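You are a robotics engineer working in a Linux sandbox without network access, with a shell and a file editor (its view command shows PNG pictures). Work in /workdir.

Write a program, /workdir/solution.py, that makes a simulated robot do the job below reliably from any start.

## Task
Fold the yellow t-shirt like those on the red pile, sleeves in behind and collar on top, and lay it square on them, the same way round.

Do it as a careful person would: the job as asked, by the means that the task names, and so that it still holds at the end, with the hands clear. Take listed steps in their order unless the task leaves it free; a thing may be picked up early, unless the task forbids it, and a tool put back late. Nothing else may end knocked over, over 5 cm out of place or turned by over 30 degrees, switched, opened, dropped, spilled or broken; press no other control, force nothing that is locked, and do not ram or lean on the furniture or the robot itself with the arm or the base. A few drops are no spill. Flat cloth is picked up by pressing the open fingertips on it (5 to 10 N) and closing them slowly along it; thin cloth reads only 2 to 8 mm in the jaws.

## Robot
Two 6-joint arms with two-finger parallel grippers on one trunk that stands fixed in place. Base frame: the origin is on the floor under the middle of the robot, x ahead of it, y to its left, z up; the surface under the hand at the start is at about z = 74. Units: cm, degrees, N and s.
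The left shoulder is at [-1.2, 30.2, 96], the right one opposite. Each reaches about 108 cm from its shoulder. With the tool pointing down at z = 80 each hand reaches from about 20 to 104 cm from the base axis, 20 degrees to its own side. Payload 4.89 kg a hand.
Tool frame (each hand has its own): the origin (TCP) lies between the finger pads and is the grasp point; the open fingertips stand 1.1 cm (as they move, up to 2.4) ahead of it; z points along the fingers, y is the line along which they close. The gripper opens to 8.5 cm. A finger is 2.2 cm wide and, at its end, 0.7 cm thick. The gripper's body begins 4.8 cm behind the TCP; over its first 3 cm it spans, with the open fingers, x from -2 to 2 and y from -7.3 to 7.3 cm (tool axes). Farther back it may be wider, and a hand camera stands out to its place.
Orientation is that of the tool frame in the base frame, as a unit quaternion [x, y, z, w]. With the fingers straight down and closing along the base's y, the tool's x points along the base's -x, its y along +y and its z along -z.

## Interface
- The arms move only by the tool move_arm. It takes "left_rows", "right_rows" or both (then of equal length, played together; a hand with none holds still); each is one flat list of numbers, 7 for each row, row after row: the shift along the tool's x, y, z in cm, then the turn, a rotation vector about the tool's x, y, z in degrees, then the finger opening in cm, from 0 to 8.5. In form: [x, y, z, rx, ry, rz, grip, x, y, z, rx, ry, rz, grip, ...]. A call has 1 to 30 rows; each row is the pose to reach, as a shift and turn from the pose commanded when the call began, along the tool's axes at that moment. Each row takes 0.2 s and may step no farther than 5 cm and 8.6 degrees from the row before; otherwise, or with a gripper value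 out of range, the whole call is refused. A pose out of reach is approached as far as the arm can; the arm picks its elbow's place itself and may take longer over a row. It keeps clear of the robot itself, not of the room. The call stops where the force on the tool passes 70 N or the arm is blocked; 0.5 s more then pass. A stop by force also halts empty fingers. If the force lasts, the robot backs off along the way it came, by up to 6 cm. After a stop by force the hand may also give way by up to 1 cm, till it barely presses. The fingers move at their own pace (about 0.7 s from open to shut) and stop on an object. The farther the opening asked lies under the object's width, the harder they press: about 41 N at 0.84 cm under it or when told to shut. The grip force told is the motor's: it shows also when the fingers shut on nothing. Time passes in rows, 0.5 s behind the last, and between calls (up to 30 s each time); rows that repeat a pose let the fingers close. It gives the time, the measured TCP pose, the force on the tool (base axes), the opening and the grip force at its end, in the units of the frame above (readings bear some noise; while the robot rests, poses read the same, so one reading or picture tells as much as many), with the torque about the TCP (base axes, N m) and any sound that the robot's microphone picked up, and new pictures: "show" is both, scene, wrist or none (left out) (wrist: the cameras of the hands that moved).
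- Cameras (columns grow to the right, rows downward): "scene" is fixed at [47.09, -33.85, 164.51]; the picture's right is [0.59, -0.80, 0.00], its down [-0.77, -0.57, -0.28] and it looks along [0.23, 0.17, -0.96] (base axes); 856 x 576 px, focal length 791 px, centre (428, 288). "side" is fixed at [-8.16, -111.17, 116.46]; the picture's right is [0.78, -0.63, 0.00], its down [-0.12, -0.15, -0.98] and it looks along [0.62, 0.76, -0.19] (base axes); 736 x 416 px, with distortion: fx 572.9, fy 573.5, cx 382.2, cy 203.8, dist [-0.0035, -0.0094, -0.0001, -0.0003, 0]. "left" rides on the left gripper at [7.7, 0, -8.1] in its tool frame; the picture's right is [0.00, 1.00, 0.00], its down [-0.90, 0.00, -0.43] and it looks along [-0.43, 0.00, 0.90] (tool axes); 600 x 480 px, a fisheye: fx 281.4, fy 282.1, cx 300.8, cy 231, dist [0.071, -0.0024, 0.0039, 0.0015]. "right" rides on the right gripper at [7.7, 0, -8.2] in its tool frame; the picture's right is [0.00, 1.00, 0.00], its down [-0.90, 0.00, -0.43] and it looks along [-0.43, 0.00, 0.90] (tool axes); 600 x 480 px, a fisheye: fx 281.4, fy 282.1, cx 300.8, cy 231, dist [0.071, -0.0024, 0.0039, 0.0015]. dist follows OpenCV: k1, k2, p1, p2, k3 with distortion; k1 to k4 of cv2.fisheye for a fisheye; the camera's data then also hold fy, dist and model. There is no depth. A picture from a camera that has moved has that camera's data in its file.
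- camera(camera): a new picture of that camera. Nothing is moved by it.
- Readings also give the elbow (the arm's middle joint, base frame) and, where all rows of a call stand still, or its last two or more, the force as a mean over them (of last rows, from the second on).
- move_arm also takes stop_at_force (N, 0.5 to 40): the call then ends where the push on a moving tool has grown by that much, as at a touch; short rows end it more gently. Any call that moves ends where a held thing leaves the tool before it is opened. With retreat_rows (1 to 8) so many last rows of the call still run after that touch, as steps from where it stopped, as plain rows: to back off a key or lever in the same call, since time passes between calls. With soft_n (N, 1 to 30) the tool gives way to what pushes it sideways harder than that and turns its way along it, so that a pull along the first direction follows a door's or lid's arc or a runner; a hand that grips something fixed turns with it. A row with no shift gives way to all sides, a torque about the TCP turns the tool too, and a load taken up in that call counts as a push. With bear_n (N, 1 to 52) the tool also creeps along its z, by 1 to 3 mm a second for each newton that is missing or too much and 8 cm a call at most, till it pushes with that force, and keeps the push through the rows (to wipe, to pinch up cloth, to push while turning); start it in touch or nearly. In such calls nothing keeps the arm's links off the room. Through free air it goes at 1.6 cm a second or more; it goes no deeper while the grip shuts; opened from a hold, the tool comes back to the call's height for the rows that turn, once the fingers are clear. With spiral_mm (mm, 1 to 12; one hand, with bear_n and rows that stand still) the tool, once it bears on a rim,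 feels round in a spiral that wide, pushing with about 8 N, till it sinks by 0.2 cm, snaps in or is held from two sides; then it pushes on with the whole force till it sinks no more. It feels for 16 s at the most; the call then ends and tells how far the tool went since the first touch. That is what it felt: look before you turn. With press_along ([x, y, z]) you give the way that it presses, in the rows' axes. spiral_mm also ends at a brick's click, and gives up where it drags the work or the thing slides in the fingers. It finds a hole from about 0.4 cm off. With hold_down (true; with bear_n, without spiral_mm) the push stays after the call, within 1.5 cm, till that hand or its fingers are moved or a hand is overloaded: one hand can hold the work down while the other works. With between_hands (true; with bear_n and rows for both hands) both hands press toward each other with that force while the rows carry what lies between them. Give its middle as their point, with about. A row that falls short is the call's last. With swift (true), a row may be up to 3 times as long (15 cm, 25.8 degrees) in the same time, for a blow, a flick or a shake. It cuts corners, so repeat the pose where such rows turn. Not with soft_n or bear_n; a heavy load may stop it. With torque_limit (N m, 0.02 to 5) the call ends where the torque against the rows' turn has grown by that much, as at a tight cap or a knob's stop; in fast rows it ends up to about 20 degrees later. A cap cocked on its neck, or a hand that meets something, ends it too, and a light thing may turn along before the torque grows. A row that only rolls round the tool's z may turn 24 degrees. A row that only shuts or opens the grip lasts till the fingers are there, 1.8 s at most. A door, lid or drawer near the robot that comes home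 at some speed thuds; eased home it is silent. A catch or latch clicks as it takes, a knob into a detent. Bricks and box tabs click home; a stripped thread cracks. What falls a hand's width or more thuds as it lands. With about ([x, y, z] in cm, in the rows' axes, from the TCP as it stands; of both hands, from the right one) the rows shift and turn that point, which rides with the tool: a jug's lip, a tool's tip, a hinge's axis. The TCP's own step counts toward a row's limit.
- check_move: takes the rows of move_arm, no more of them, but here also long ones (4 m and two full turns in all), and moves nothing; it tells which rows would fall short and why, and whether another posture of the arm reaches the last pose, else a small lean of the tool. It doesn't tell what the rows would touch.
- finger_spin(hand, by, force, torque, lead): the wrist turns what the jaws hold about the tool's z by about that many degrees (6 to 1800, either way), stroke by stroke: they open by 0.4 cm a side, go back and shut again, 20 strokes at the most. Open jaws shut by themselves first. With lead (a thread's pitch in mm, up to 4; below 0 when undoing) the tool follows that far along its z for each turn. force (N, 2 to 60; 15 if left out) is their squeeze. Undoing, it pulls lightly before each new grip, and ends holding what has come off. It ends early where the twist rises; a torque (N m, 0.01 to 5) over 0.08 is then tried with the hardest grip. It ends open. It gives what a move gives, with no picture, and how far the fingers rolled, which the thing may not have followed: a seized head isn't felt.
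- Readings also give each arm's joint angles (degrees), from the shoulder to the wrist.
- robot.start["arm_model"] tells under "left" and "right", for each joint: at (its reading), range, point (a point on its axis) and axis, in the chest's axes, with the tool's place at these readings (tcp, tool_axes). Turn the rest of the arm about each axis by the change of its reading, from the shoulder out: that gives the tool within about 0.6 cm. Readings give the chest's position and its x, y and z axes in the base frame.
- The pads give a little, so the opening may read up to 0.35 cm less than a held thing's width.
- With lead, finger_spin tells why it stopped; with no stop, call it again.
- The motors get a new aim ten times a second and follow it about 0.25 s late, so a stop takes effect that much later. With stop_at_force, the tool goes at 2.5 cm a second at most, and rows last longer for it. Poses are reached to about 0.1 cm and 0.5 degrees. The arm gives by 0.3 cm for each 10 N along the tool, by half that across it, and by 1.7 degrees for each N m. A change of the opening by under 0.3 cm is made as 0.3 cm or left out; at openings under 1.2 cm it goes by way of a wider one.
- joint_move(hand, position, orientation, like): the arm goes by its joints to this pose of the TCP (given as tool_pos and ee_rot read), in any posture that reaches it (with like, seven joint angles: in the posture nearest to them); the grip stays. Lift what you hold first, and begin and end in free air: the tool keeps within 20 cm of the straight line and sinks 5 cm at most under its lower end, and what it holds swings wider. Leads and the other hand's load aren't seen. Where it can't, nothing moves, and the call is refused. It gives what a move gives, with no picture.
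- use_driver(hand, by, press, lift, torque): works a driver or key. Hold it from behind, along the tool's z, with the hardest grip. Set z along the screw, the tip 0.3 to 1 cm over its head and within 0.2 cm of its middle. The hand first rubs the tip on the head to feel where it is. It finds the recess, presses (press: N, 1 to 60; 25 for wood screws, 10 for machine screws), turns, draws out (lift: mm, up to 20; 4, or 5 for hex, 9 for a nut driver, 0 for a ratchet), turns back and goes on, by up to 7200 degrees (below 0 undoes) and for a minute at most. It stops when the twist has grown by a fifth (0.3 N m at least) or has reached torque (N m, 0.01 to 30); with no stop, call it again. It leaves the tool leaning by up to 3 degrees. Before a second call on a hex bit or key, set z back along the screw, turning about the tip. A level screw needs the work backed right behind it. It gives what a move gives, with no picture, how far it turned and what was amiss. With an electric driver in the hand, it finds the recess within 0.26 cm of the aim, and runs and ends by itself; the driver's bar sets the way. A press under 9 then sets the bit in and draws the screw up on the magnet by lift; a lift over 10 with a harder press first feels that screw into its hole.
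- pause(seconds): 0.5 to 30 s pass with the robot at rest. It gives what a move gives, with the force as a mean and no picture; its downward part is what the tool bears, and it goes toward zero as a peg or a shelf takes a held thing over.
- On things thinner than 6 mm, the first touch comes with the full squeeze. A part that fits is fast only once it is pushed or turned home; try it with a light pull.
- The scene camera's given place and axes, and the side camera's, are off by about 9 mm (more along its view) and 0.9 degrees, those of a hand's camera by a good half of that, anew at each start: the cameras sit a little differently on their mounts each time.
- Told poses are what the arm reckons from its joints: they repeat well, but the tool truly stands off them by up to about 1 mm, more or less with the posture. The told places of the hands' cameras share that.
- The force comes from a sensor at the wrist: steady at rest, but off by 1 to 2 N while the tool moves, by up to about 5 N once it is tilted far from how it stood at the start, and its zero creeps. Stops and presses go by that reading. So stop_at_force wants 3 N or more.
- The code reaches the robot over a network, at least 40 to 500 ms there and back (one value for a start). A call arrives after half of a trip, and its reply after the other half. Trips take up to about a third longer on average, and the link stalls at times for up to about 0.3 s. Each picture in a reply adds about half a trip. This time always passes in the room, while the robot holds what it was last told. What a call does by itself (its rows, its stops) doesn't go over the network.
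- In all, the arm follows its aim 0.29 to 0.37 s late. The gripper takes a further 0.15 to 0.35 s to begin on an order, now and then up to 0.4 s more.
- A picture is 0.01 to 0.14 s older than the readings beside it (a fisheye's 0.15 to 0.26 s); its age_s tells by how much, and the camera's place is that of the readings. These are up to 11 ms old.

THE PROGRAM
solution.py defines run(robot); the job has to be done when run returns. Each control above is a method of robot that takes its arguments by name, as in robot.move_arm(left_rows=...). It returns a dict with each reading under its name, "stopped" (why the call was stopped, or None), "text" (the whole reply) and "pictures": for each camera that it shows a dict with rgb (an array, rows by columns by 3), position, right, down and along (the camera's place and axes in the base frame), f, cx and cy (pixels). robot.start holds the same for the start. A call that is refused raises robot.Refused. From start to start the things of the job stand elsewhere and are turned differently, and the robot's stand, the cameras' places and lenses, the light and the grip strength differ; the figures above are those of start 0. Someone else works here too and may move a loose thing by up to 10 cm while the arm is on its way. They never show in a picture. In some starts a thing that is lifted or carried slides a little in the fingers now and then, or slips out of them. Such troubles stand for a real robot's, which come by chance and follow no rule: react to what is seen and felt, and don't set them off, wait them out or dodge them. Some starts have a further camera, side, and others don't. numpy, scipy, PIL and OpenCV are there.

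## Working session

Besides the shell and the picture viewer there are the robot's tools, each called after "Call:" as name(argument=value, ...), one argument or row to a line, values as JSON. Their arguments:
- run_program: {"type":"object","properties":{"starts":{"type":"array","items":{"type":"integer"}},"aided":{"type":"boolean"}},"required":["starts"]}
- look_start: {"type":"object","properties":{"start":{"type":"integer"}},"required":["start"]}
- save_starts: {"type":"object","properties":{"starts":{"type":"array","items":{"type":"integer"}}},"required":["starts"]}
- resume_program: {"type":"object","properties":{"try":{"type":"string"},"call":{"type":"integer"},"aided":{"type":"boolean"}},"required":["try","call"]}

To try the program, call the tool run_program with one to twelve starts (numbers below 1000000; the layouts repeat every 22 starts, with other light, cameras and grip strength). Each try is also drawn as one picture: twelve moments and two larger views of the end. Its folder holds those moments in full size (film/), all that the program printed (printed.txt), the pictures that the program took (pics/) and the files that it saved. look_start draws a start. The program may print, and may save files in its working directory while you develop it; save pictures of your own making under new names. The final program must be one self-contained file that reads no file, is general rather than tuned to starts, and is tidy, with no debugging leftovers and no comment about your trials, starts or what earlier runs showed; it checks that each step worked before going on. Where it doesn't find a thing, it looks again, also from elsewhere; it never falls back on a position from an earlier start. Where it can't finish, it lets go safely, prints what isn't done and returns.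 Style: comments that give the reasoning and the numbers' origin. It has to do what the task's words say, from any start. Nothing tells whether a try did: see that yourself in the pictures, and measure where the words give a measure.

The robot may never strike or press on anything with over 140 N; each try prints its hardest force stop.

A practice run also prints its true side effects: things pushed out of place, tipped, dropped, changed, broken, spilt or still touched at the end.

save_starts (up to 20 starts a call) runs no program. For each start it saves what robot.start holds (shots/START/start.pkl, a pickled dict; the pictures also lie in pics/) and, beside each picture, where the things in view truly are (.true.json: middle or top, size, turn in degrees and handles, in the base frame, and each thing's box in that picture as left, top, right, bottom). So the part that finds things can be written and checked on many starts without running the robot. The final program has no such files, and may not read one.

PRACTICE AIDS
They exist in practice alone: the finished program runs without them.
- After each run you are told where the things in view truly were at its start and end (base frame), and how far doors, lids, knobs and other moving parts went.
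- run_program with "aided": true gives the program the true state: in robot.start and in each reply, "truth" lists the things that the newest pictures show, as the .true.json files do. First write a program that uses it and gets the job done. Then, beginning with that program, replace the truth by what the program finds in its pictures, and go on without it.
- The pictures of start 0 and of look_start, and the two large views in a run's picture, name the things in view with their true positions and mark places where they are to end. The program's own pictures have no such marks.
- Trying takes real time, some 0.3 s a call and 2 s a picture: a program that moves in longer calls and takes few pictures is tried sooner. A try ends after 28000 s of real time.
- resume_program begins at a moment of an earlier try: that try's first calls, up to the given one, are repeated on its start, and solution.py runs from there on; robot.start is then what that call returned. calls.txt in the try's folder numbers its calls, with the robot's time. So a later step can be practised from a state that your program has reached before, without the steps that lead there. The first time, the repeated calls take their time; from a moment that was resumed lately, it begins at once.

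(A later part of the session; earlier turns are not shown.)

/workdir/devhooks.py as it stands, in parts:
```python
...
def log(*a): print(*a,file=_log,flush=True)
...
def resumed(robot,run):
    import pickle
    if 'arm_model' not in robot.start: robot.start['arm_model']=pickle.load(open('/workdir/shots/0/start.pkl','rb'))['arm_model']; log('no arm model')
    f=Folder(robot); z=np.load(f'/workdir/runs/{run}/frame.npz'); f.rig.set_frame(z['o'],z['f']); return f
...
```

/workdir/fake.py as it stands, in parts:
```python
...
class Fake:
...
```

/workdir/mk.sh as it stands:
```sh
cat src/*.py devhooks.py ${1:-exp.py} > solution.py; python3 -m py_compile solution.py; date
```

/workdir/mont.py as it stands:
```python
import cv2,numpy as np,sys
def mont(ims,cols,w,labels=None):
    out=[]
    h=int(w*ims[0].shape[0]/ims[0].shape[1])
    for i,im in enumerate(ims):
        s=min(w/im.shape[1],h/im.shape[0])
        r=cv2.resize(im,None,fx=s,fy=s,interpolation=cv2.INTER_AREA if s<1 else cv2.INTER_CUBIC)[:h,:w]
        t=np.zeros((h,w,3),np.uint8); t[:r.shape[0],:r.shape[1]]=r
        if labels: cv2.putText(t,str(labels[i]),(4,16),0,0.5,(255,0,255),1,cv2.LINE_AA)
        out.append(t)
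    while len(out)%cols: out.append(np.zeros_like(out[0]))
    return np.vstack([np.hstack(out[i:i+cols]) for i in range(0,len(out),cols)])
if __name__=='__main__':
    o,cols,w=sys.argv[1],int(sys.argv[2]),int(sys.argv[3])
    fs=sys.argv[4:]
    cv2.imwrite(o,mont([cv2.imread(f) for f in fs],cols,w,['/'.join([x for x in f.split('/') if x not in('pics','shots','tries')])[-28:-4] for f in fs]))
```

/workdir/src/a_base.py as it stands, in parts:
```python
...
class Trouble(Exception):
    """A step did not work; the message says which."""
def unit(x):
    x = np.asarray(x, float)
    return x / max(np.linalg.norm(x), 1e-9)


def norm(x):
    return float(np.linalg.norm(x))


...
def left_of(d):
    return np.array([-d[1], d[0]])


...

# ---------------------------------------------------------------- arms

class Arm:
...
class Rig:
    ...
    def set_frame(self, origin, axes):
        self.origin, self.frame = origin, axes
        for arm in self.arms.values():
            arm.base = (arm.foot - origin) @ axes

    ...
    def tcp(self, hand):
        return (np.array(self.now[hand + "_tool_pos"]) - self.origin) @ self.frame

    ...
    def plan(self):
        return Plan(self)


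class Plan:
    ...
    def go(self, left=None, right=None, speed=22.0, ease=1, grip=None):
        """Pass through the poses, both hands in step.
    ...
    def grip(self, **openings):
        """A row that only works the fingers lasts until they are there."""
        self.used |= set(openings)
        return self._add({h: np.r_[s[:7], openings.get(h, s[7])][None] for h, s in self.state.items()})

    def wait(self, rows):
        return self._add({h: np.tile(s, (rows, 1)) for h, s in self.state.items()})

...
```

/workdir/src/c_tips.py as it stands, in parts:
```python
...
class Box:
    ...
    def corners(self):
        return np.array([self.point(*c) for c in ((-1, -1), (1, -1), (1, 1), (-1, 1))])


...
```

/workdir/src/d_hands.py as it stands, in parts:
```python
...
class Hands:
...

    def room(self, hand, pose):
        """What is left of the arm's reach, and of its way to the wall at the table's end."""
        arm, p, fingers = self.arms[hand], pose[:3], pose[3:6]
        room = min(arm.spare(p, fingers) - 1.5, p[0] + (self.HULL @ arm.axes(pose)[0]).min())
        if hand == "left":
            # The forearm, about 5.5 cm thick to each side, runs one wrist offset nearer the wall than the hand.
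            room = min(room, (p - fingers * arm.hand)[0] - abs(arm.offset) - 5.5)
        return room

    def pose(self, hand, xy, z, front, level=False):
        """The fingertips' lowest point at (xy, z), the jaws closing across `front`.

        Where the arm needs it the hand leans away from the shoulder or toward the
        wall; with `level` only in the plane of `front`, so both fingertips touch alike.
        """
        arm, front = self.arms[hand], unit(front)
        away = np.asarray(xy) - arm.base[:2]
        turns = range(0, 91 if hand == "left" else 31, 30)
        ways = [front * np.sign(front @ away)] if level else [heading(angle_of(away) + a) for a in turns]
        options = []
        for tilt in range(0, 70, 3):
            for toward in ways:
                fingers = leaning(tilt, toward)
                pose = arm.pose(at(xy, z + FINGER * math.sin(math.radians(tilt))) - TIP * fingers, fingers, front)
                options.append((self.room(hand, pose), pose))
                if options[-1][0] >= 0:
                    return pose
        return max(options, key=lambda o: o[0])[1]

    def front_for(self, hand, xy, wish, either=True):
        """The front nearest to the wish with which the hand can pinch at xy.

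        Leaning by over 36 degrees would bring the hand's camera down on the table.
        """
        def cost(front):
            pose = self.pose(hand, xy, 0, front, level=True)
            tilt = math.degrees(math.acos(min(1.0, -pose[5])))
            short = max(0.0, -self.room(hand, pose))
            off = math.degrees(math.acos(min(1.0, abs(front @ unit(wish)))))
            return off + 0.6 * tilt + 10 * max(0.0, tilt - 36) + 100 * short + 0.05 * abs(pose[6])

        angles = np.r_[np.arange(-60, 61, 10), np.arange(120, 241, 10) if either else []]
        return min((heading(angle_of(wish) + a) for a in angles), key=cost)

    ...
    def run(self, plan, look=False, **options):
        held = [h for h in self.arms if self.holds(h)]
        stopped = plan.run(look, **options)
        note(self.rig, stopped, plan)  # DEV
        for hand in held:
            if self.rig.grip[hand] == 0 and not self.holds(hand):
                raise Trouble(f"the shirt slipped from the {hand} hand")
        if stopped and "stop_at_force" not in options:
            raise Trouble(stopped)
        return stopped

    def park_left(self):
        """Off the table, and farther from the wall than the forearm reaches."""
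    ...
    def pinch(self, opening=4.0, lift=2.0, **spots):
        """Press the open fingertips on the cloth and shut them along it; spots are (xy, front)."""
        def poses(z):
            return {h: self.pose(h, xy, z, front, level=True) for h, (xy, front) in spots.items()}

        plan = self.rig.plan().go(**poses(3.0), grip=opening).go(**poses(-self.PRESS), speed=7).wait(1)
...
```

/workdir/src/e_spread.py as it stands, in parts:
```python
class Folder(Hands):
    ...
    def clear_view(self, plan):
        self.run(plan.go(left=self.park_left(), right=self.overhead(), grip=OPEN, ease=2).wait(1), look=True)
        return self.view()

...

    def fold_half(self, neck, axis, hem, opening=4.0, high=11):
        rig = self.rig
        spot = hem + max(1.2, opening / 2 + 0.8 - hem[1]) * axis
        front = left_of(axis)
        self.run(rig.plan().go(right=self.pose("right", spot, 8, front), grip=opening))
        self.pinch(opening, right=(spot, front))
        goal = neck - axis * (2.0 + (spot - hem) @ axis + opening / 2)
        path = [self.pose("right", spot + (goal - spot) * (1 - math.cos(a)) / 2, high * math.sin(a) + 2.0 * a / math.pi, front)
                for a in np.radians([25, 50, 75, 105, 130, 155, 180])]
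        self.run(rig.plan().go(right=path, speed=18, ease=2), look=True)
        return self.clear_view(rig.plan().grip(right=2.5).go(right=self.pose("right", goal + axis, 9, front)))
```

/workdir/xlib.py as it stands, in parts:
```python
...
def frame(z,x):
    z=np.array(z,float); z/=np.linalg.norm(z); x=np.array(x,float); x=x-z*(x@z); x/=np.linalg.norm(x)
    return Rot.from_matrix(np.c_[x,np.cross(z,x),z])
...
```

```bash
cd /workdir; cat devhooks.py exp.py dev.py rv.py fake.py; ls v | head -50
```

```text
import os, time, re
_t0=time.time(); _log=open('log.txt','a'); _n=[0]
np.set_printoptions(precision=1,suppress=True,linewidth=200)
START=int((re.search(r'start(\d+)',os.getcwd()) or [0,0])[1])
def log(*a): print(*a,file=_log,flush=True)
def note(rig,stopped,plan):
    o=['t%.1f rt%d rows%d'%(rig.now['time_s'],time.time()-_t0,sum(len(l['left']) for l in plan.legs))]
    for h in rig.arms:
        z=rig.axes(h)[:,2]
        o+=[h[0],rig.tcp(h)+TIP*z,'tilt%d roll%d w%.2f'%(math.degrees(math.acos(min(1,-z[2]))),rig.pose(h)[6],rig.width(h)),'F',rig.force(h)]
    log(*o,stopped or '')
    for h in plan.used:
        if norm(plan.state[h][:3]-rig.tcp(h))>1: log('   SHORT',h,plan.state[h][:3],rig.tcp(h))
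    extra=[l for l in rig.now['text'].split('\n') if not re.match(r'(time_s|left|right|chest|truth)',l)]
    if extra and not stopped: log('   TEXT',' | '.join(extra)[:300])
    for t in rig.now.get('truth') or []:
        if 'yellow' in t['name']: log('   truth',*((np.array(t['own_corners']+[t['neck']])-rig.origin)@rig.frame),t['lies_open'],t['top_z'])
    if len(rig.origin) and rig.origin[2]: np.savez('frame.npz',o=rig.origin,f=rig.frame)
def show(view,marks=(),lines=()):
    im=view.rgb.copy(); im[~view.seen]=im[~view.seen]//2
    for x in range(-10,110,10):
        for y in range(-10,70,10): cv2.circle(im,tuple(view.cells((x,y)).astype(int)),1,(255,255,255),-1)
    for m in marks: cv2.circle(im,tuple(view.cells(m).astype(int)),3,(255,0,255),1)
    for l in lines: cv2.polylines(im,[view.cells(l).astype(np.int32)],True,(0,0,255),1)
    _n[0]+=1; cv2.imwrite('top%02d.png'%_n[0],im[::-1,:,::-1])

def resumed(robot,run):
    import pickle
    if 'arm_model' not in robot.start: robot.start['arm_model']=pickle.load(open('/workdir/shots/0/start.pkl','rb'))['arm_model']; log('no arm model')
    f=Folder(robot); z=np.load(f'/workdir/runs/{run}/frame.npz'); f.rig.set_frame(z['o'],z['f']); return f
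RUN=int((re.search(r'/(\d+)_',os.getcwd()) or [0,0])[1])

def checked(robot,a):
    return
    r=robot.check_move(**{k:v for k,v in a.items() if k.endswith('_rows')})
    t=r['text'] if isinstance(r,dict) else str(r)
    if 'short' in t or RUN==9: log('   CHECK',t[:400].replace('\n',' | '))
def run(robot):
    f=resumed(robot,'007_start12')
    try:
        neck,hem,cuff=f.landmarks(f.view())
        neck=np.array([30.8,47.2]); axis=heading(84.8)
        view=f.fold_side(-1,neck,axis,hem[-1],cuff[-1],half=(9.5,12))
        ring=resample(view.outline(view.shirt()))
        low=ring[ring[:,1]<12]; a=low[np.argmax(low@[-1,-1])]; b=low[np.argmax(low@[1,-1])]
        top=ring[ring[:,1]>ring[:,1].max()-1.5]; neck=np.array([(top[:,0].min()+top[:,0].max())/2,top[:,1].max()])
        log(a,b,neck)
        f.fold_half(neck,unit(neck-(a+b)/2),(a+b)/2)
    except Trouble as e:
        print(e); log(e)
import glob,os,json,pickle,numpy as np,cv2
def source(): return ''.join(open(f).read() for f in sorted(glob.glob('/workdir/src/*.py')))
exec(compile(source(),'main','exec'),globals())
def shot(i): return pickle.load(open(f'/workdir/shots/{i}/start.pkl','rb'))
def loadcam(png):
    c=json.load(open(png[:-4]+'.json')); c['rgb']=cv2.imread(png)[...,::-1].copy(); return c
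def save(f,rgb): cv2.imwrite(f,np.ascontiguousarray(rgb[...,::-1]))
from mont import mont
def things(i):
    ts={}
    for f in glob.glob(f'/workdir/shots/{i%22}/pics/*.true.json'):
        t=json.load(open(f)); t=t if isinstance(t,list) else t['things']
        for x in t:
            if x['name'] not in ts or x['centre'][2]>ts[x['name']]['centre'][2]: ts[x['name']]=x
    return ts
np.set_printoptions(precision=2,suppress=True,linewidth=200)
def runview(run,pic,low=(-4,-8),high=(100,62),z=0.3,scale=10):
    fr=np.load(f'/workdir/runs/{run}/frame.npz')
    if pic is None: f=sorted(glob.glob(f'/workdir/runs/{run}/pics/*_right.png'))[-1]
    else: f=f'/workdir/runs/{run}/pics/{pic}.png'
    return TopView(Picture(loadcam(f),fr['o'],fr['f']),low,high,z,scale)
def draw(v,marks=(),lines=(),g=5):
    im=v.rgb.copy()
    for x in range(-10,110,g):
        for y in range(-10,70,g): cv2.circle(im,tuple(v.cells((x,y)).astype(int)),2 if x%10==0 and y%10==0 else 1,(255,255,255),-1)
    for m in marks: cv2.circle(im,tuple(v.cells(m).astype(int)),3,(255,0,255),1)
    for l in lines: cv2.polylines(im,[v.cells(l).astype(np.int32)],True,(0,0,255),1,cv2.LINE_AA)
    im=np.ascontiguousarray(im[::-1,:,::-1])
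    for x in range(0,110,10):
        cv2.putText(im,str(x),(int(v.cells((x,0))[0])-6,im.shape[0]-3),0,0.35,(255,255,0),1)
        cv2.putText(im,str(x),(2,im.shape[0]-int(v.cells((0,x))[1])+3),0,0.35,(255,255,0),1)
    return im
log=print
def checked(*a): pass
def show(*a,**k): pass
def note(rig,s,p): print('  ',round(rig.now['time_s'],1),*[np.r_[rig.tcp(h)+TIP*rig.axes(h)[:,2],rig.axes(h)[:,2],rig.pose(h)[6]] for h in rig.arms])
"""rv.py run [pics...]: top views of the overhead pictures of a run"""
from dev import *
import sys
def overheads(run):
    out=[]
    for f in sorted(glob.glob(f'runs/{run}/pics/*_right.json')):
        c=json.load(open(f))
        if c['position'][2]>108 and c['along'][2]<-0.8: out.append(os.path.basename(f)[:-5])
    return out
ims=[];lab=[]
args=sys.argv[1:]; lo,hi=(-2,-6),(62,54); last=99; cols=3; w=560
while args[0].startswith('-'):
    o=args.pop(0)
    if o=='-w': lo,hi=(-2,-6),(98,56)
    if o[1]=='n': last=int(o[2:])
    if o[1]=='c': cols=int(o[2:]); w=min(800,1680//cols)
for run in args:
    for p in overheads(run)[-last:]:
        ims.append(draw(runview(run,p,lo,hi,0.3,w/(hi[0]-lo[0])))); lab.append(run+' '+p[:3])
cv2.imwrite('v/a.png',mont(ims,min(cols,len(ims)),w,lab))
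"""kinematic dry run: replays rows, no pictures"""
from dev import *
class Fake:
    Refused=RuntimeError
    def __init__(s,i=0):
        s.start=shot(i); s.now={k:v for k,v in s.start.items()}; s.t=0; s.rig=None
    def move_arm(s,**a):
        now=dict(s.now); n=0
        for h in('left','right'):
            if h+'_rows' in a:
                rows=np.array(a[h+'_rows']).reshape(-1,7); n=len(rows); assert n<=30
                p=np.array(now[h+'_tool_pos']); R=Rotation.from_quat(now[h+'_ee_rot'])
                P=p+R.apply(rows[:,:3]); Q=R*Rotation.from_rotvec(rows[:,3:6],degrees=True)
                if s.rig:
                    rg=s.rig; sp=min(rg.arms[h].spare((x-rg.origin)@rg.frame,q.as_matrix()[:,2]@rg.frame) for x,q in zip(P,Q))
                    if sp<0.5: print('   !! reach',h,round(sp,1))
                now[h+'_tool_pos']=list(P[-1]); now[h+'_ee_rot']=list(Q[-1].as_quat()); now[h+'_grip_width']=max(rows[-1,6],0.3)
        s.t+=n*0.2+0.7; now['time_s']=s.t; now['stopped']=None; s.now=now; return now
a.png
b.png
c.png
```

```bash
cd /workdir; ls runs/011_start12 runs/011_start12/film runs/011_start12/pics; cat runs/011_start12/calls.txt | tail -20; cat runs/011_start12/log.txt; python3 rv.py -w -c2 -n2 009_start12 010_start12 011_start12
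```

```text
runs/011_start12:
calls.txt
film
film.png
frame.npz
log.txt
pics
printed.txt
solution.py
top01.png
top02.png
top03.png
top04.png

runs/011_start12/film:
00_64s.png
01_72s.png
02_72s.png
03_79s.png
04_87s.png
05_99s.png
06_99s.png
07_108s.png
08_115s.png
09_124s.png
10_124s.png
11_124s.png

runs/011_start12/pics:
041_left.json
041_left.png
041_right.json
041_right.png
046_left.json
046_left.png
046_right.json
046_right.png
047_left.json
047_left.png
047_right.json
047_right.png
052_right.json
052_right.png
053_left.json
053_left.png
053_right.json
053_right.png
15 51.0 s check_move
16 53.8 s move_arm
17 53.8 s check_move
18 58.9 s move_arm
19 59.0 s check_move
20 64.1 s move_arm
21 64.2 s check_move
22 68.8 s move_arm
23 72.0 s move_arm
24 79.2 s move_arm
25 82.5 s move_arm
26 86.9 s move_arm
27 91.5 s move_arm
28 98.7 s move_arm
29 102.5 s move_arm
30 107.8 s move_arm
31 111.2 s move_arm
32 115.0 s move_arm
33 119.3 s move_arm
34 123.7 s move_arm
marks [29.5 47.1] {-1: array([12.,  3.]), 1: array([33.1, -0.9])} {-1: array([ 3.5, 35.3]), 1: array([38.8, 40.7])}
t91.5 rt65 rows13 l [13.4  4.2  8.4] tilt29 roll11 w4.03 F [0.8 0.1 0.7] r [ 4.9 35.2  8.6] tilt30 roll-9 w3.95 F [ 1.6  1.1 -0.6] 
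   truth [28.2  0.2  1.6] [14.2  2.4  0.5] [ 5.8 35.5  0.4] [26.6 36.2  1.3] [30.9 45.7  0.2] 0.62 77.9
t98.7 rt88 rows7 l [13.5  4.6  0.7] tilt30 roll11 w0.65 F [ 2.3 -0.3 10.7] r [ 5.  35.3  0.8] tilt30 roll-9 w0.29 F [3.  2.3 8.3] 
   truth [27.   0.   1.4] [13.4  2.6  1.2] [ 5.3 35.   0.6] [25.4 35.7  1.3] [29.3 45.3  0.4] 0.61 78.0
fold {'left': array([13.4,  4.4]), 'right': array([ 4.9, 35.2])} {'left': np.float64(2.567675660062003), 'right': np.float64(11.264747301139336)} {'left': array([-0.4,  0.9]), 'right': array([-0.6,  0.8])}
t102.5 rt106 rows15 l [18.4  3.9  1. ] tilt2 roll14 w0.60 F [-0.4 -0.4  1.6] r [27.2 33.1  1.2] tilt0 roll1 w0.29 F [-0.8 -0.2  3.3] 
   truth [27.   0.   1.4] [18.3  2.2  2.3] [27.4 32.8  1.2] [25.7 35.7  0.6] [29.5 45.3  0.2] 0.47 78.3
t107.8 rt119 rows15 l [ 37.8 -22.   23.9] tilt0 roll3 w8.53 F [-0.2  0.1 -0.5] r [36.8 24.2 49.9] tilt0 roll-30 w8.48 F [-0.4 -0.1 -0.9] 
   truth [27.   0.   1.4] [18.3  1.4  0.4] [29.5 30.9  1.7] [25.5 35.1  0.9] [29.1 45.1  0.2] 0.48 78.2
[15.   1.6] [31.4 -1.4] [28.6 46.5]
t111.2 rt121 rows12 l [ 37.8 -22.   23.9] tilt0 roll3 w8.53 F [ 0.1  0.  -0.7] r [23.4  2.7  8. ] tilt0 roll30 w4.00 F [-0.3 -0.  -0.9] 
   truth [27.   0.   1.4] [18.3  1.4  0.4] [29.5 30.9  1.7] [25.5 35.1  0.9] [29.1 45.1  0.2] 0.48 78.2
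t115.0 rt131 rows7 l [ 37.9 -22.1  23.9] tilt0 roll3 w8.53 F [-0.1 -0.3 -0.3] r [23.4  2.9  0.2] tilt0 roll30 w0.36 F [ 2.1  0.6 13.7] 
   truth [26.3 -0.2  1.2] [18.8  0.8  0.6] [29.4 30.7  1.8] [25.5 34.9  1. ] [29.3 44.9  0.2] 0.47 78.0
t119.3 rt150 rows18 l [ 37.8 -22.   23.9] tilt0 roll3 w8.53 F [ 0.1 -0.4 -0.3] r [28.  39.8  1.3] tilt0 roll53 w0.36 F [ 0.1 -1.   2.8] 
   truth [29.8 38.7  0.5] [29.1 28.5  5. ] [29.6 31.4  1.5] [25.4 35.2  0.7] [29.4 44.9  0.2] 0.26 80.6
t123.7 rt162 rows16 l [ 38.  -22.   23.9] tilt0 roll3 w8.53 F [-0.4 -0.1 -0.1] r [37.1 24.1 49.9] tilt0 roll-30 w8.53 F [-0.1 -0.3 -1.2] 
   truth [29.8 38.1  1. ] [29.1 28.   4.9] [29.6 31.   1.5] [25.4 34.6  0.9] [29.2 44.6  0.2] 0.26 80.4
```

View /workdir/v/a.png

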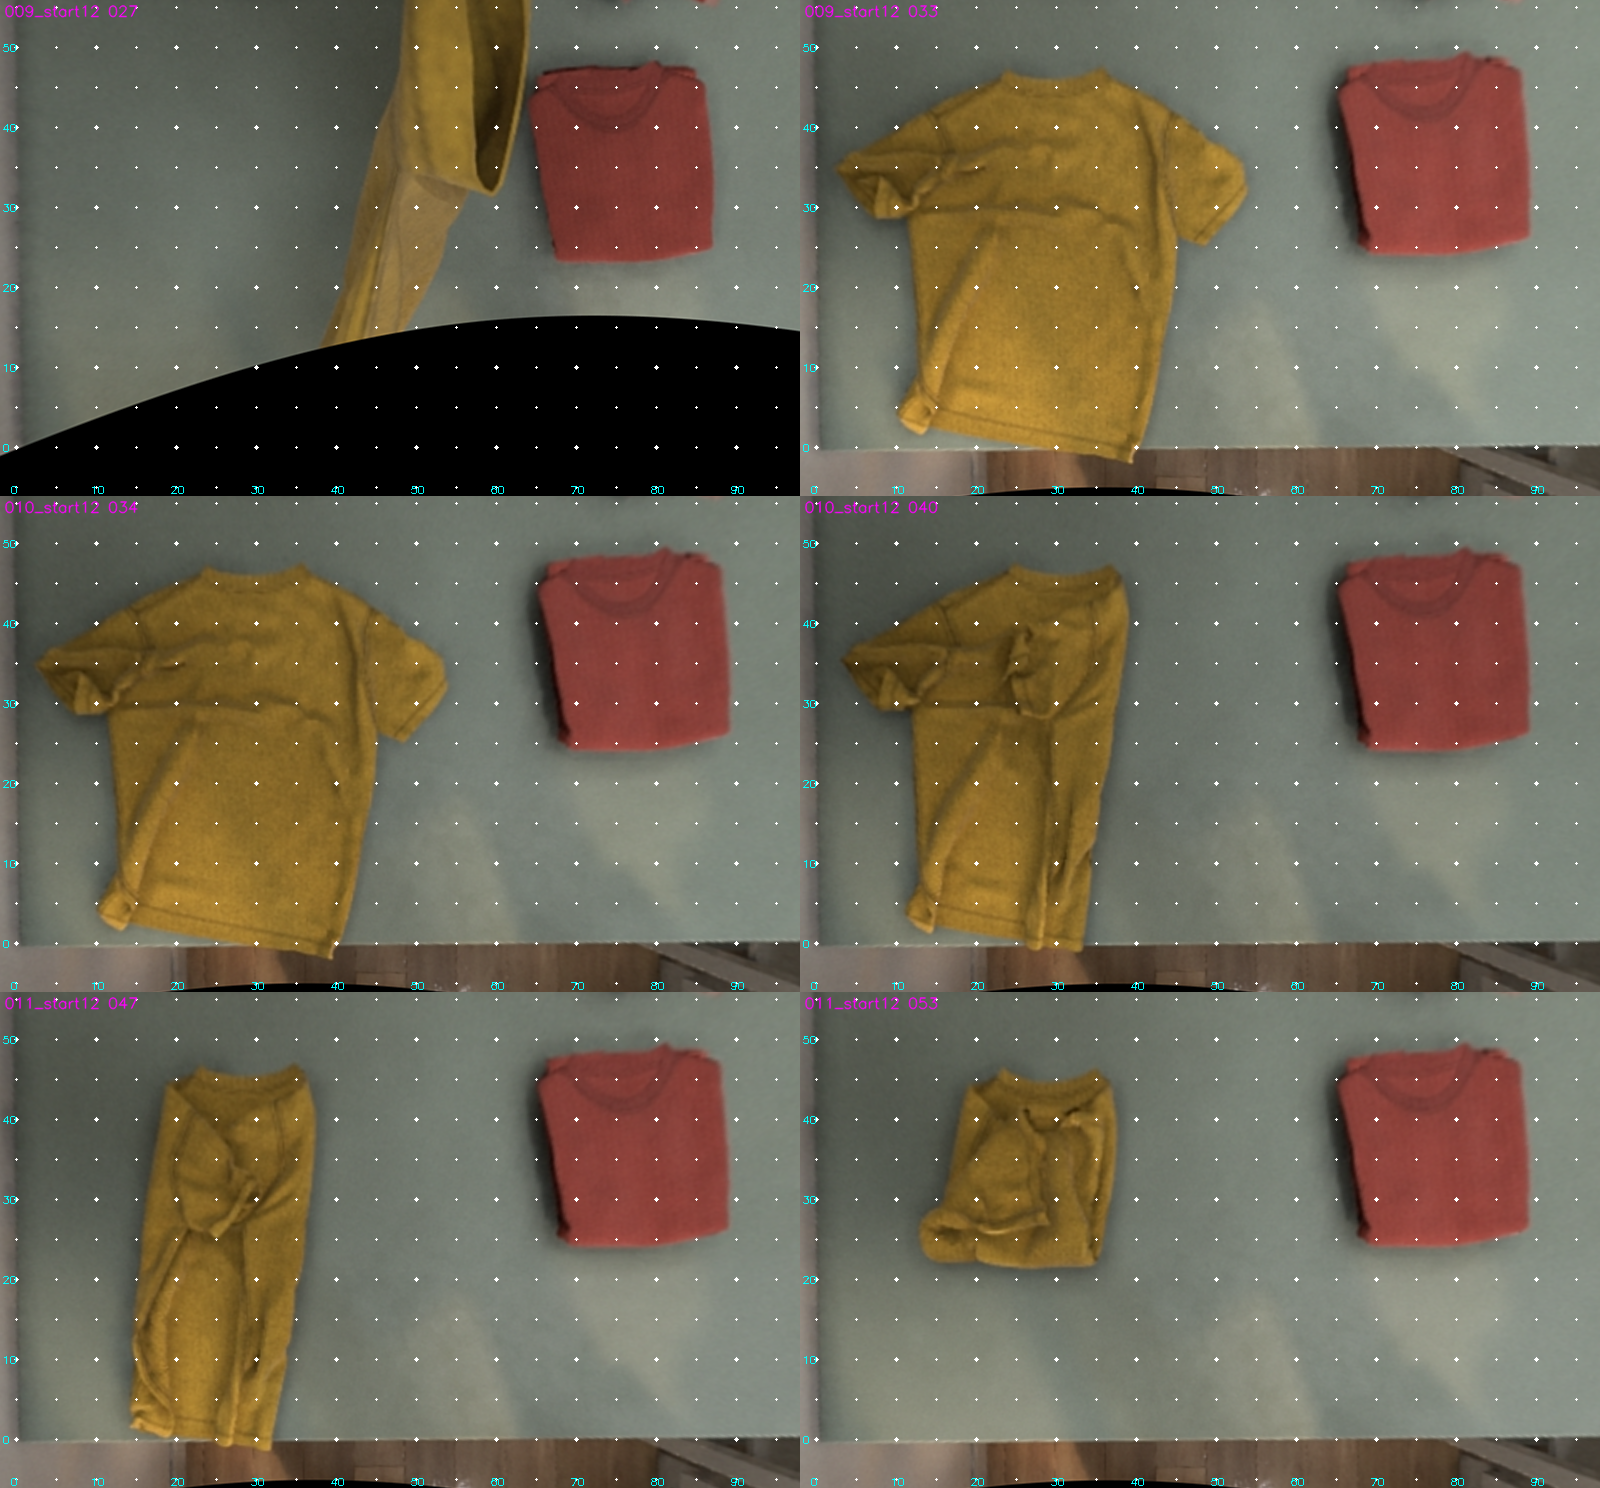

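View /workdir/start0/pics/000_scene.png

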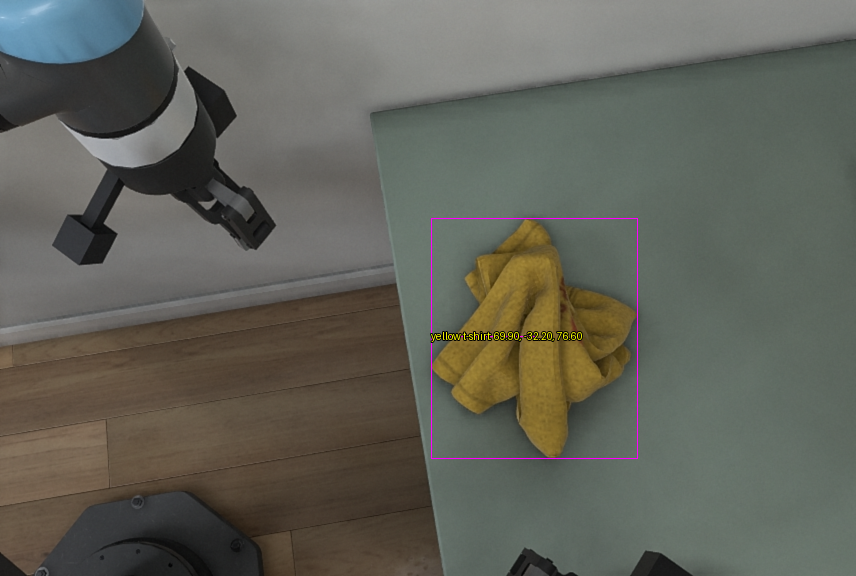

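```bash
cd /workdir; python3 - <<'E'
s=open('src/e_spread.py').read()
i=s.index('    def fold_half(')
s=s[:i]+'''    def fold_half(self, neck, axis, corners, length=24.4, overhang=4.0, opening=4.0):
        rig = self.rig
        inward = {"left": -left_of(axis), "right": left_of(axis)}
        spots = {h: c + 1.8 * inward[h] + max(opening / 2 + 0.6, opening / 2 + 0.8 - c[1]) * axis for h, c in corners.items()}
        self.run(rig.plan().go(**{h: self.pose(h, spots[h], 8, inward[h], level=True) for h in spots}, grip=opening))
        self.pinch(opening, **{h: (spots[h], inward[h]) for h in spots})
        radius = {h: (neck - spots[h]) @ axis - length for h in spots}
        pull = (neck - length * axis)[1] / axis[1] + overhang - 1.5

        def place(h, a, rise=0.0):
            xy = spots[h] + axis * (radius[h] * (1 - math.cos(a)) - pull)
            return self.pose(h, xy, 0.85 * radius[h] * math.sin(a) + 3.0 + rise, inward[h])

        ways = {h: [self.pose(h, spots[h] - 3 * axis, 4, inward[h]), place(h, 0.0, 2)] for h in spots}
        self.run(rig.plan().go(**ways, speed=18, ease=2).wait(1), look=True)
        ways = {h: [place(h, a) for a in np.radians([30, 60, 90, 120, 150, 180])] for h in spots}
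        self.run(rig.plan().go(**ways, speed=20, ease=2), look=True)
        return self.clear_view(rig.plan().grip(left=2.5, right=2.5).go(**{h: place(h, math.pi, 8) for h in spots}))
'''
open('src/e_spread.py','w').write(s)
E
cat > exp.py <<'E'
def run(robot):
    f=resumed(robot,'007_start12')
    try:
        a,b,neck=np.array([15.,1.6]),np.array([31.4,-1.4]),np.array([28.6,46.5])
        f.fold_half(neck,unit(neck-(a+b)/2),{'left':a,'right':b})
    except Trouble as e:
        print(e); log(e)
E
cat > t8.py <<'E'
from fake import *
r=Fake(12); f=Folder(r); r.rig=f.rig
z=np.load('runs/007_start12/frame.npz'); f.rig.set_frame(z['o'],z['f'])
f.view=lambda *a,**k:None
f.clear_view(f.rig.plan())
a,b,neck=np.array([15.,1.6]),np.array([31.4,-1.4]),np.array([28.6,46.5])
f.fold_half(neck,unit(neck-(a+b)/2),{'left':a,'right':b})
print([(a.base,a.hand,a.link,a.offset,a.upper,a.fore) for a in f.arms.values()])
E
python3 t8.py; sh mk.sh
```

```text
   2.7 [ 38.   -22.    24.     0.     0.    -1.     3.39] [ 37.    24.    50.    -0.     0.    -1.   -30.27]
   6.0 [  17.09    3.97    8.12   -0.1     0.01   -0.99 -106.38] [30.1   2.98  8.    0.   -0.   -1.   34.67]
   8.1 [  17.09    3.97   -0.26   -0.1     0.01   -0.99 -106.38] [30.1   2.98 -0.38  0.   -0.   -1.   34.67]
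   11.0 [  14.21  -20.77    5.23   -0.19    0.08   -0.98 -111.47] [ 27.22 -21.77   5.     0.    -0.    -1.     9.41]
   15.3 [  18.64   17.31    3.5    -0.01    0.45   -0.89 -104.92] [31.53 15.29  3.    0.   -0.   -1.   44.24]
   19.8 [ 38.   -22.    24.     0.    -0.    -1.     3.39] [ 37.    24.    50.     0.    -0.    -1.   -30.27]
[(array([ 20.98, -82.82,  22.  ]), np.float64(24.20710855788634), 9.99482023721469, -13.39512197380917, 42.50199725474962, 39.20679588005038), (array([ 79.94, -22.99,  22.  ]), np.float64(24.206659776705454), 9.99967282158348, 13.394713071000847, 42.50228671785702, 39.206441794640895)]
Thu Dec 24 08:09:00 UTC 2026
```

Call:
resume_program(
  try="011_start12",
  call=30,
  aided=true,
)

```text
start 12: the program ran to its end; ended at 130 s after 5 calls; force stops 0; side effects: tee on the floor; picture: runs/012_start12/film.png
truly, at the start (base frame, cm): yellow t-shirt middle [66.1, -39.2, 76.6], its own corners (two of the hem, then the upper outer ends) [[60.1, -39.3, 74.6], [64.3, -35.9, 74.2], [65.7, -42.7, 74.1], [71.3, -25.6, 74.7]], the middle of its top edge [71.2, -37.1, 74.2], 20% lying open; folded red t-shirt middle [50.7, -80.0, 77.1], turned -130.0 degrees; folded red t-shirt middle [51.5, -81.2, 75.0], turned -132.0 degrees
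truly, at the end (base frame, cm): yellow t-shirt middle [61.1, -13.0, 1.7], its own corners (two of the hem, then the upper outer ends) [[55.5, -26.5, 0.8], [64.9, -11.8, 0.4], [57.9, -9.1, 0.9], [60.3, -8.0, 1.2]], the middle of its top edge [49.8, -0.9, 0.2], 32% lying open
```

```bash
cd /workdir; cat runs/012_start12/log.txt; ls runs/012_start12/pics runs/012_start12/film
```

```text
t112.1 rt135 rows13 l [17.1  3.9  8. ] tilt5 roll-106 w4.03 F [-0.1  0.4 -0.4] r [30.  3.  8.] tilt0 roll34 w4.00 F [ 0.8 -0.5 -0.6] 
   truth [27.   0.   1.4] [18.3  1.4  0.4] [29.5 30.9  1.7] [25.5 35.1  0.9] [29.1 45.1  0.2] 0.48 78.2
t119.3 rt180 rows7 l [17.1  4.1  0.5] tilt6 roll-106 w0.65 F [ 0.3  2.5 11.6] r [30.   3.1  0.4] tilt0 roll34 w0.36 F [ 0.8 -0.2 18.2] 
   truth [26.8  0.2  1.4] [18.5  2.9  0.3] [29.2 30.2  1.8] [25.3 34.5  1. ] [29.2 44.5  0.2] 0.46 78.0
t121.6 rt201 rows11 l [ 14.6 -16.2   4.5] tilt10 roll-110 w0.60 F [0.4 0.  0.2] r [ 27.9 -15.9   4. ] tilt0 roll15 w0.31 F [-0.4  0.3 -1.1] 
   SHORT right [ 27.2 -21.8   7.4] [ 27.9 -15.9   6.4]
   SHORT left [ 14.7 -21.    7.6] [ 15.  -16.4   6.8]
   truth [ 24.9 -18.6   4.7] [ 16.  -17.1   3.8] [27.2 10.2  1.8] [23.2 14.6  1. ] [27.2 24.4  0.2] 0.46 80.8
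t123.8 rt217 rows18 l [ 14.6 -17.7   9.7] tilt11 roll-110 w0.60 F [ 0.2  0.2 -0.7] r [ 27.8 -17.5   7.4] tilt0 roll14 w0.31 F [ 0.3  0.3 -1. ] 
   SHORT right [31.5 15.3  5.4] [ 27.8 -17.5   9.8]
   SHORT left [18.7 16.2  5.6] [ 15.  -17.9  12. ]
   truth [ 24.7 -20.2   8.4] [ 16.  -18.5   8.9] [26.4  7.2  1.7] [22.3 11.5  1. ] [26.3 21.5  0.2] 0.44 86.0
t130.2 rt245 rows25 l [ 38.  -22.1  24. ] tilt0 roll3 w8.53 F [ 0.1  0.1 -0.3] r [36.9 23.9 50.1] tilt0 roll-30 w8.53 F [ 0.4 -0.1 -1.6] 
   truth [ 33.8   0.7 -73.2] [ 16.8  -3.2 -73.6] [ 19.9 -10.  -73.1] [ 17.4  -9.1 -72.8] [ 19.9 -21.5 -73.8] 0.32 6.9
runs/012_start12/film:
00_64s.png
01_72s.png
02_72s.png
03_79s.png
04_87s.png
05_99s.png
06_99s.png
07_108s.png
08_119s.png
09_130s.png
10_130s.png
11_130s.png

runs/012_start12/pics:
048_left.json
048_left.png
048_right.json
048_right.png
053_left.json
053_left.png
053_right.json
053_right.png
054_left.json
054_left.png
054_right.json
054_right.png
055_left.json
055_left.png
055_right.json
055_right.png
```

View /workdir/runs/012_start12/film.png

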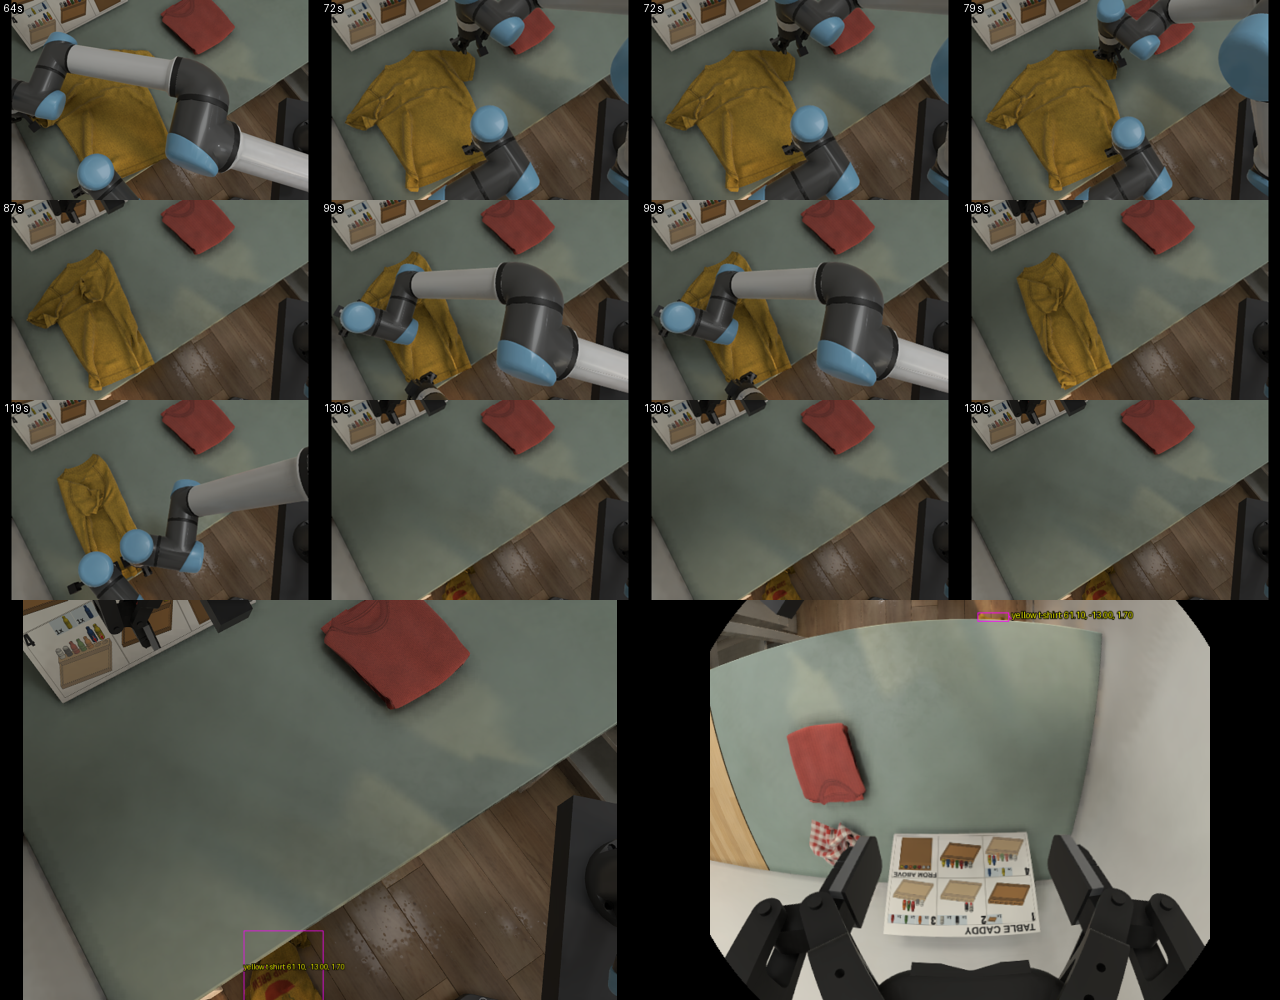

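```bash
cd /workdir; python3 - <<'E'
s=open('src/d_hands.py').read()
s=s.replace('''    def room(self, hand, pose):
''','''    def room(self, hand, pose, other=None):
''').replace('''            room = min(room, (p - fingers * arm.hand)[0] - abs(arm.offset) - 5.5)
''','''            room = min(room, (p - fingers * arm.hand)[0] - abs(arm.offset) - 5.5)
        if other is not None:
            room = min(room, norm(p - other[:3] - (fingers - other[3:6]) * arm.hand) - 17.0)
''').replace("def pose(self, hand, xy, z, front, level=False):","def pose(self, hand, xy, z, front, level=False, other=None):").replace("options.append((self.room(hand, pose), pose))","options.append((self.room(hand, pose, other), pose))")
s=s.replace('''    def front_for(self''','''    def poses(self, level=False, **spots):
        """Poses for spots (xy, z, front); the right wrist makes way for the left."""
        poses = {}
        for hand in sorted(spots):
            poses[hand] = self.pose(hand, *spots[hand], level, poses.get("left"))
        return poses

    def front_for(self''')
s=s.replace('''            return {h: self.pose(h, xy, z, front, level=True) for h, (xy, front) in spots.items()}
''','''            return self.poses(True, **{h: (xy, z, front) for h, (xy, front) in spots.items()})
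''')
s=s.replace('''            raise Trouble(stopped)
''','''            raise Trouble(stopped)
        if not stopped and max(norm(plan.state[h][:3] - self.rig.tcp(h)) for h in plan.used) > 2.5:
            raise Trouble("an arm fell short of its aim")
''')
open('src/d_hands.py','w').write(s)
s=open('src/e_spread.py').read()
i=s.index('    def fold_half(')
s=s[:i]+'''    def fold_half(self, neck, axis, corners, length=24.4, overhang=4.0, opening=4.0):
        rig = self.rig
        inward = {"left": -left_of(axis), "right": left_of(axis)}
        spots = {h: c + 1.8 * inward[h] + max(opening / 2 + 0.6, opening / 2 + 0.8 - c[1]) * axis for h, c in corners.items()}
        self.run(rig.plan().go(**self.poses(True, **{h: (spots[h], 8, inward[h]) for h in spots}), grip=opening))
        self.pinch(opening, **{h: (spots[h], inward[h]) for h in spots})
        radius = {h: (neck - spots[h]) @ axis - length for h in spots}
        pull = (neck - length * axis)[1] / axis[1] + overhang - 1.5

        def place(a, rise=0.0, pull=pull):
            return self.poses(**{h: (spots[h] + axis * (radius[h] * (1 - math.cos(a)) - pull),
                                     0.85 * radius[h] * math.sin(a) + 3.0 + rise, inward[h]) for h in spots})

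        self.run(rig.plan().go(**through(place(0, 1, 3), place(0, 2)), speed=18, ease=2).wait(1), look=True)
        self.run(rig.plan().go(**through(*map(place, np.radians([30, 60, 90, 120, 150, 180]))), speed=20, ease=2), look=True)
        return self.clear_view(rig.plan().grip(left=2.5, right=2.5).go(**place(math.pi, 8)))
'''
open('src/e_spread.py','w').write(s)
s=open('src/a_base.py').read()
s=s.replace('''# ---------------------------------------------------------------- arms
''','''def through(*steps):
    """Steps, each a pose for every hand, regrouped as a path for every hand."""
    return {hand: [step[hand] for step in steps] for hand in steps[0]}


# ---------------------------------------------------------------- arms
''')
open('src/a_base.py','w').write(s)
s=open('devhooks.py').read()
s=s.replace("log('   SHORT',h,plan.state[h][:3],rig.tcp(h))","log('   SHORT',h,plan.state[h][:3],rig.tcp(h),rig.now['text'][:500].replace('\\n',' | '))")
open('devhooks.py','w').write(s)
E
python3 t8.py; sh mk.sh
```

```text
   2.7 [ 38.   -22.    24.     0.     0.    -1.     3.39] [ 37.    24.    50.    -0.     0.    -1.   -30.27]
   6.0 [  17.09    3.97    8.12   -0.1     0.01   -0.99 -106.38] [30.1   2.98  8.28 -0.26  0.03 -0.97 38.33]
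   8.1 [  17.09    3.97   -0.26   -0.1     0.01   -0.99 -106.38] [30.1   2.98 -0.09 -0.26  0.03 -0.97 38.33]
   11.0 [  14.21  -20.77    5.23   -0.19    0.08   -0.98 -111.47] [ 27.22 -21.77   5.39  -0.36   0.01  -0.93  11.25]
   15.3 [  18.64   17.31    3.5    -0.01    0.45   -0.89 -104.92] [31.53 15.29  3.06 -0.05  0.01 -1.   45.11]
   19.8 [ 38.   -22.    24.     0.    -0.    -1.     3.39] [ 37.    24.    50.    -0.     0.    -1.   -30.27]
[(array([ 20.98, -82.82,  22.  ]), np.float64(24.20710855788634), 9.99482023721469, -13.39512197380917, 42.50199725474962, 39.20679588005038), (array([ 79.94, -22.99,  22.  ]), np.float64(24.206659776705454), 9.99967282158348, 13.394713071000847, 42.50228671785702, 39.206441794640895)]
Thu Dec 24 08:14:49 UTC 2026
```

Call:
resume_program(
  try="011_start12",
  call=30,
  aided=true,
)

```text
start 12: the program ran to its end; ended at 131 s after 5 calls; force stops 0; side effects: none; picture: runs/013_start12/film.png
truly, at the start (base frame, cm): yellow t-shirt middle [66.1, -39.2, 76.6], its own corners (two of the hem, then the upper outer ends) [[60.1, -39.3, 74.6], [64.3, -35.9, 74.2], [65.7, -42.7, 74.1], [71.3, -25.6, 74.7]], the middle of its top edge [71.2, -37.1, 74.2], 20% lying open; folded red t-shirt middle [50.7, -80.0, 77.1], turned -130.0 degrees; folded red t-shirt middle [51.5, -81.2, 75.0], turned -132.0 degrees
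truly, at the end (base frame, cm): yellow t-shirt middle [67.5, -25.1, 75.7], its own corners (two of the hem, then the upper outer ends) [[69.5, -32.1, 79.1], [76.0, -28.6, 77.5], [63.4, -24.4, 75.3], [69.1, -24.6, 74.9]], the middle of its top edge [73.1, -34.5, 74.2], 23% lying open
```

```bash
cd /workdir; cat runs/013_start12/log.txt; cat > fv.py <<'E'
"""fv.py run: montage of last pictures"""
import sys,glob,cv2
from mont import mont
ims=[];lab=[]
for a in sys.argv[2:]:
    for f in sorted(glob.glob('runs/'+a)):
        ims.append(cv2.imread(f)); lab.append(f[5:].replace('_start','s').replace('pics/','').replace('film/',''))
c=int(sys.argv[1]); cv2.imwrite('v/a.png',mont(ims,c,min(856,1680//c),lab))
E
python3 fv.py 3 '013_start12/pics/*.png' '013_start12/film/1[01]*'
```

```text
t111.2 rt26 rows13 l [17.1  3.9  8. ] tilt6 roll-106 w4.03 F [ 0.2 -0.2  0.1] r [30.   2.9  8.3] tilt15 roll38 w4.00 F [ 1.1  0.  -0.8] 
   truth [27.   0.   1.4] [18.3  1.4  0.4] [29.5 30.9  1.7] [25.5 35.1  0.9] [29.1 45.1  0.2] 0.48 78.2
t118.2 rt83 rows7 l [17.2  4.3  0.5] tilt6 roll-106 w0.52 F [ 0.3  2.4 11.6] r [30.1  3.   0.6] tilt15 roll38 w0.68 F [ 1.4 -1.3 16.3] 
   truth [26.4  0.   1.4] [18.5  3.1  0.3] [29.4 30.4  1.7] [25.3 34.7  1. ] [29.1 44.7  0.2] 0.47 78.0
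t121.2 rt110 rows11 l [ 14.2 -20.9   4.8] tilt11 roll-111 w0.47 F [0.1 0.6 0.1] r [ 27.3 -21.7   4.8] tilt20 roll11 w0.36 F [ 1.5  0.9 -0.5] 
   truth [ 24.2 -24.    4.3] [ 15.7 -21.5   3.8] [26.7  4.5  1.8] [22.8  8.9  1. ] [26.8 18.8  0.2] 0.46 81.3
t125.7 rt147 rows18 l [18.6 17.3  3.5] tilt27 roll-104 w0.47 F [ 0.7 -0.7  0.8] r [31.4 15.2  2.9] tilt3 roll45 w0.36 F [ 0.4  0.4 -0.4] 
   truth [27.4 13.7  4.5] [20.1 17.2  2.6] [26.7  4.8  1.3] [22.9  9.   0.9] [26.8 18.8  0.3] 0.23 79.5
t130.9 rt172 rows19 l [ 38.  -21.9  24. ] tilt0 roll3 w8.53 F [-0.4  0.2 -0.4] r [37.1 24.1 50. ] tilt0 roll-30 w8.53 F [ 0.2 -0.1 -0.8] 
   truth [27.8 14.5  5.1] [20.7 16.6  3.5] [26.7  4.8  1.3] [22.8  8.9  0.9] [26.9 18.8  0.2] 0.23 81.3
```

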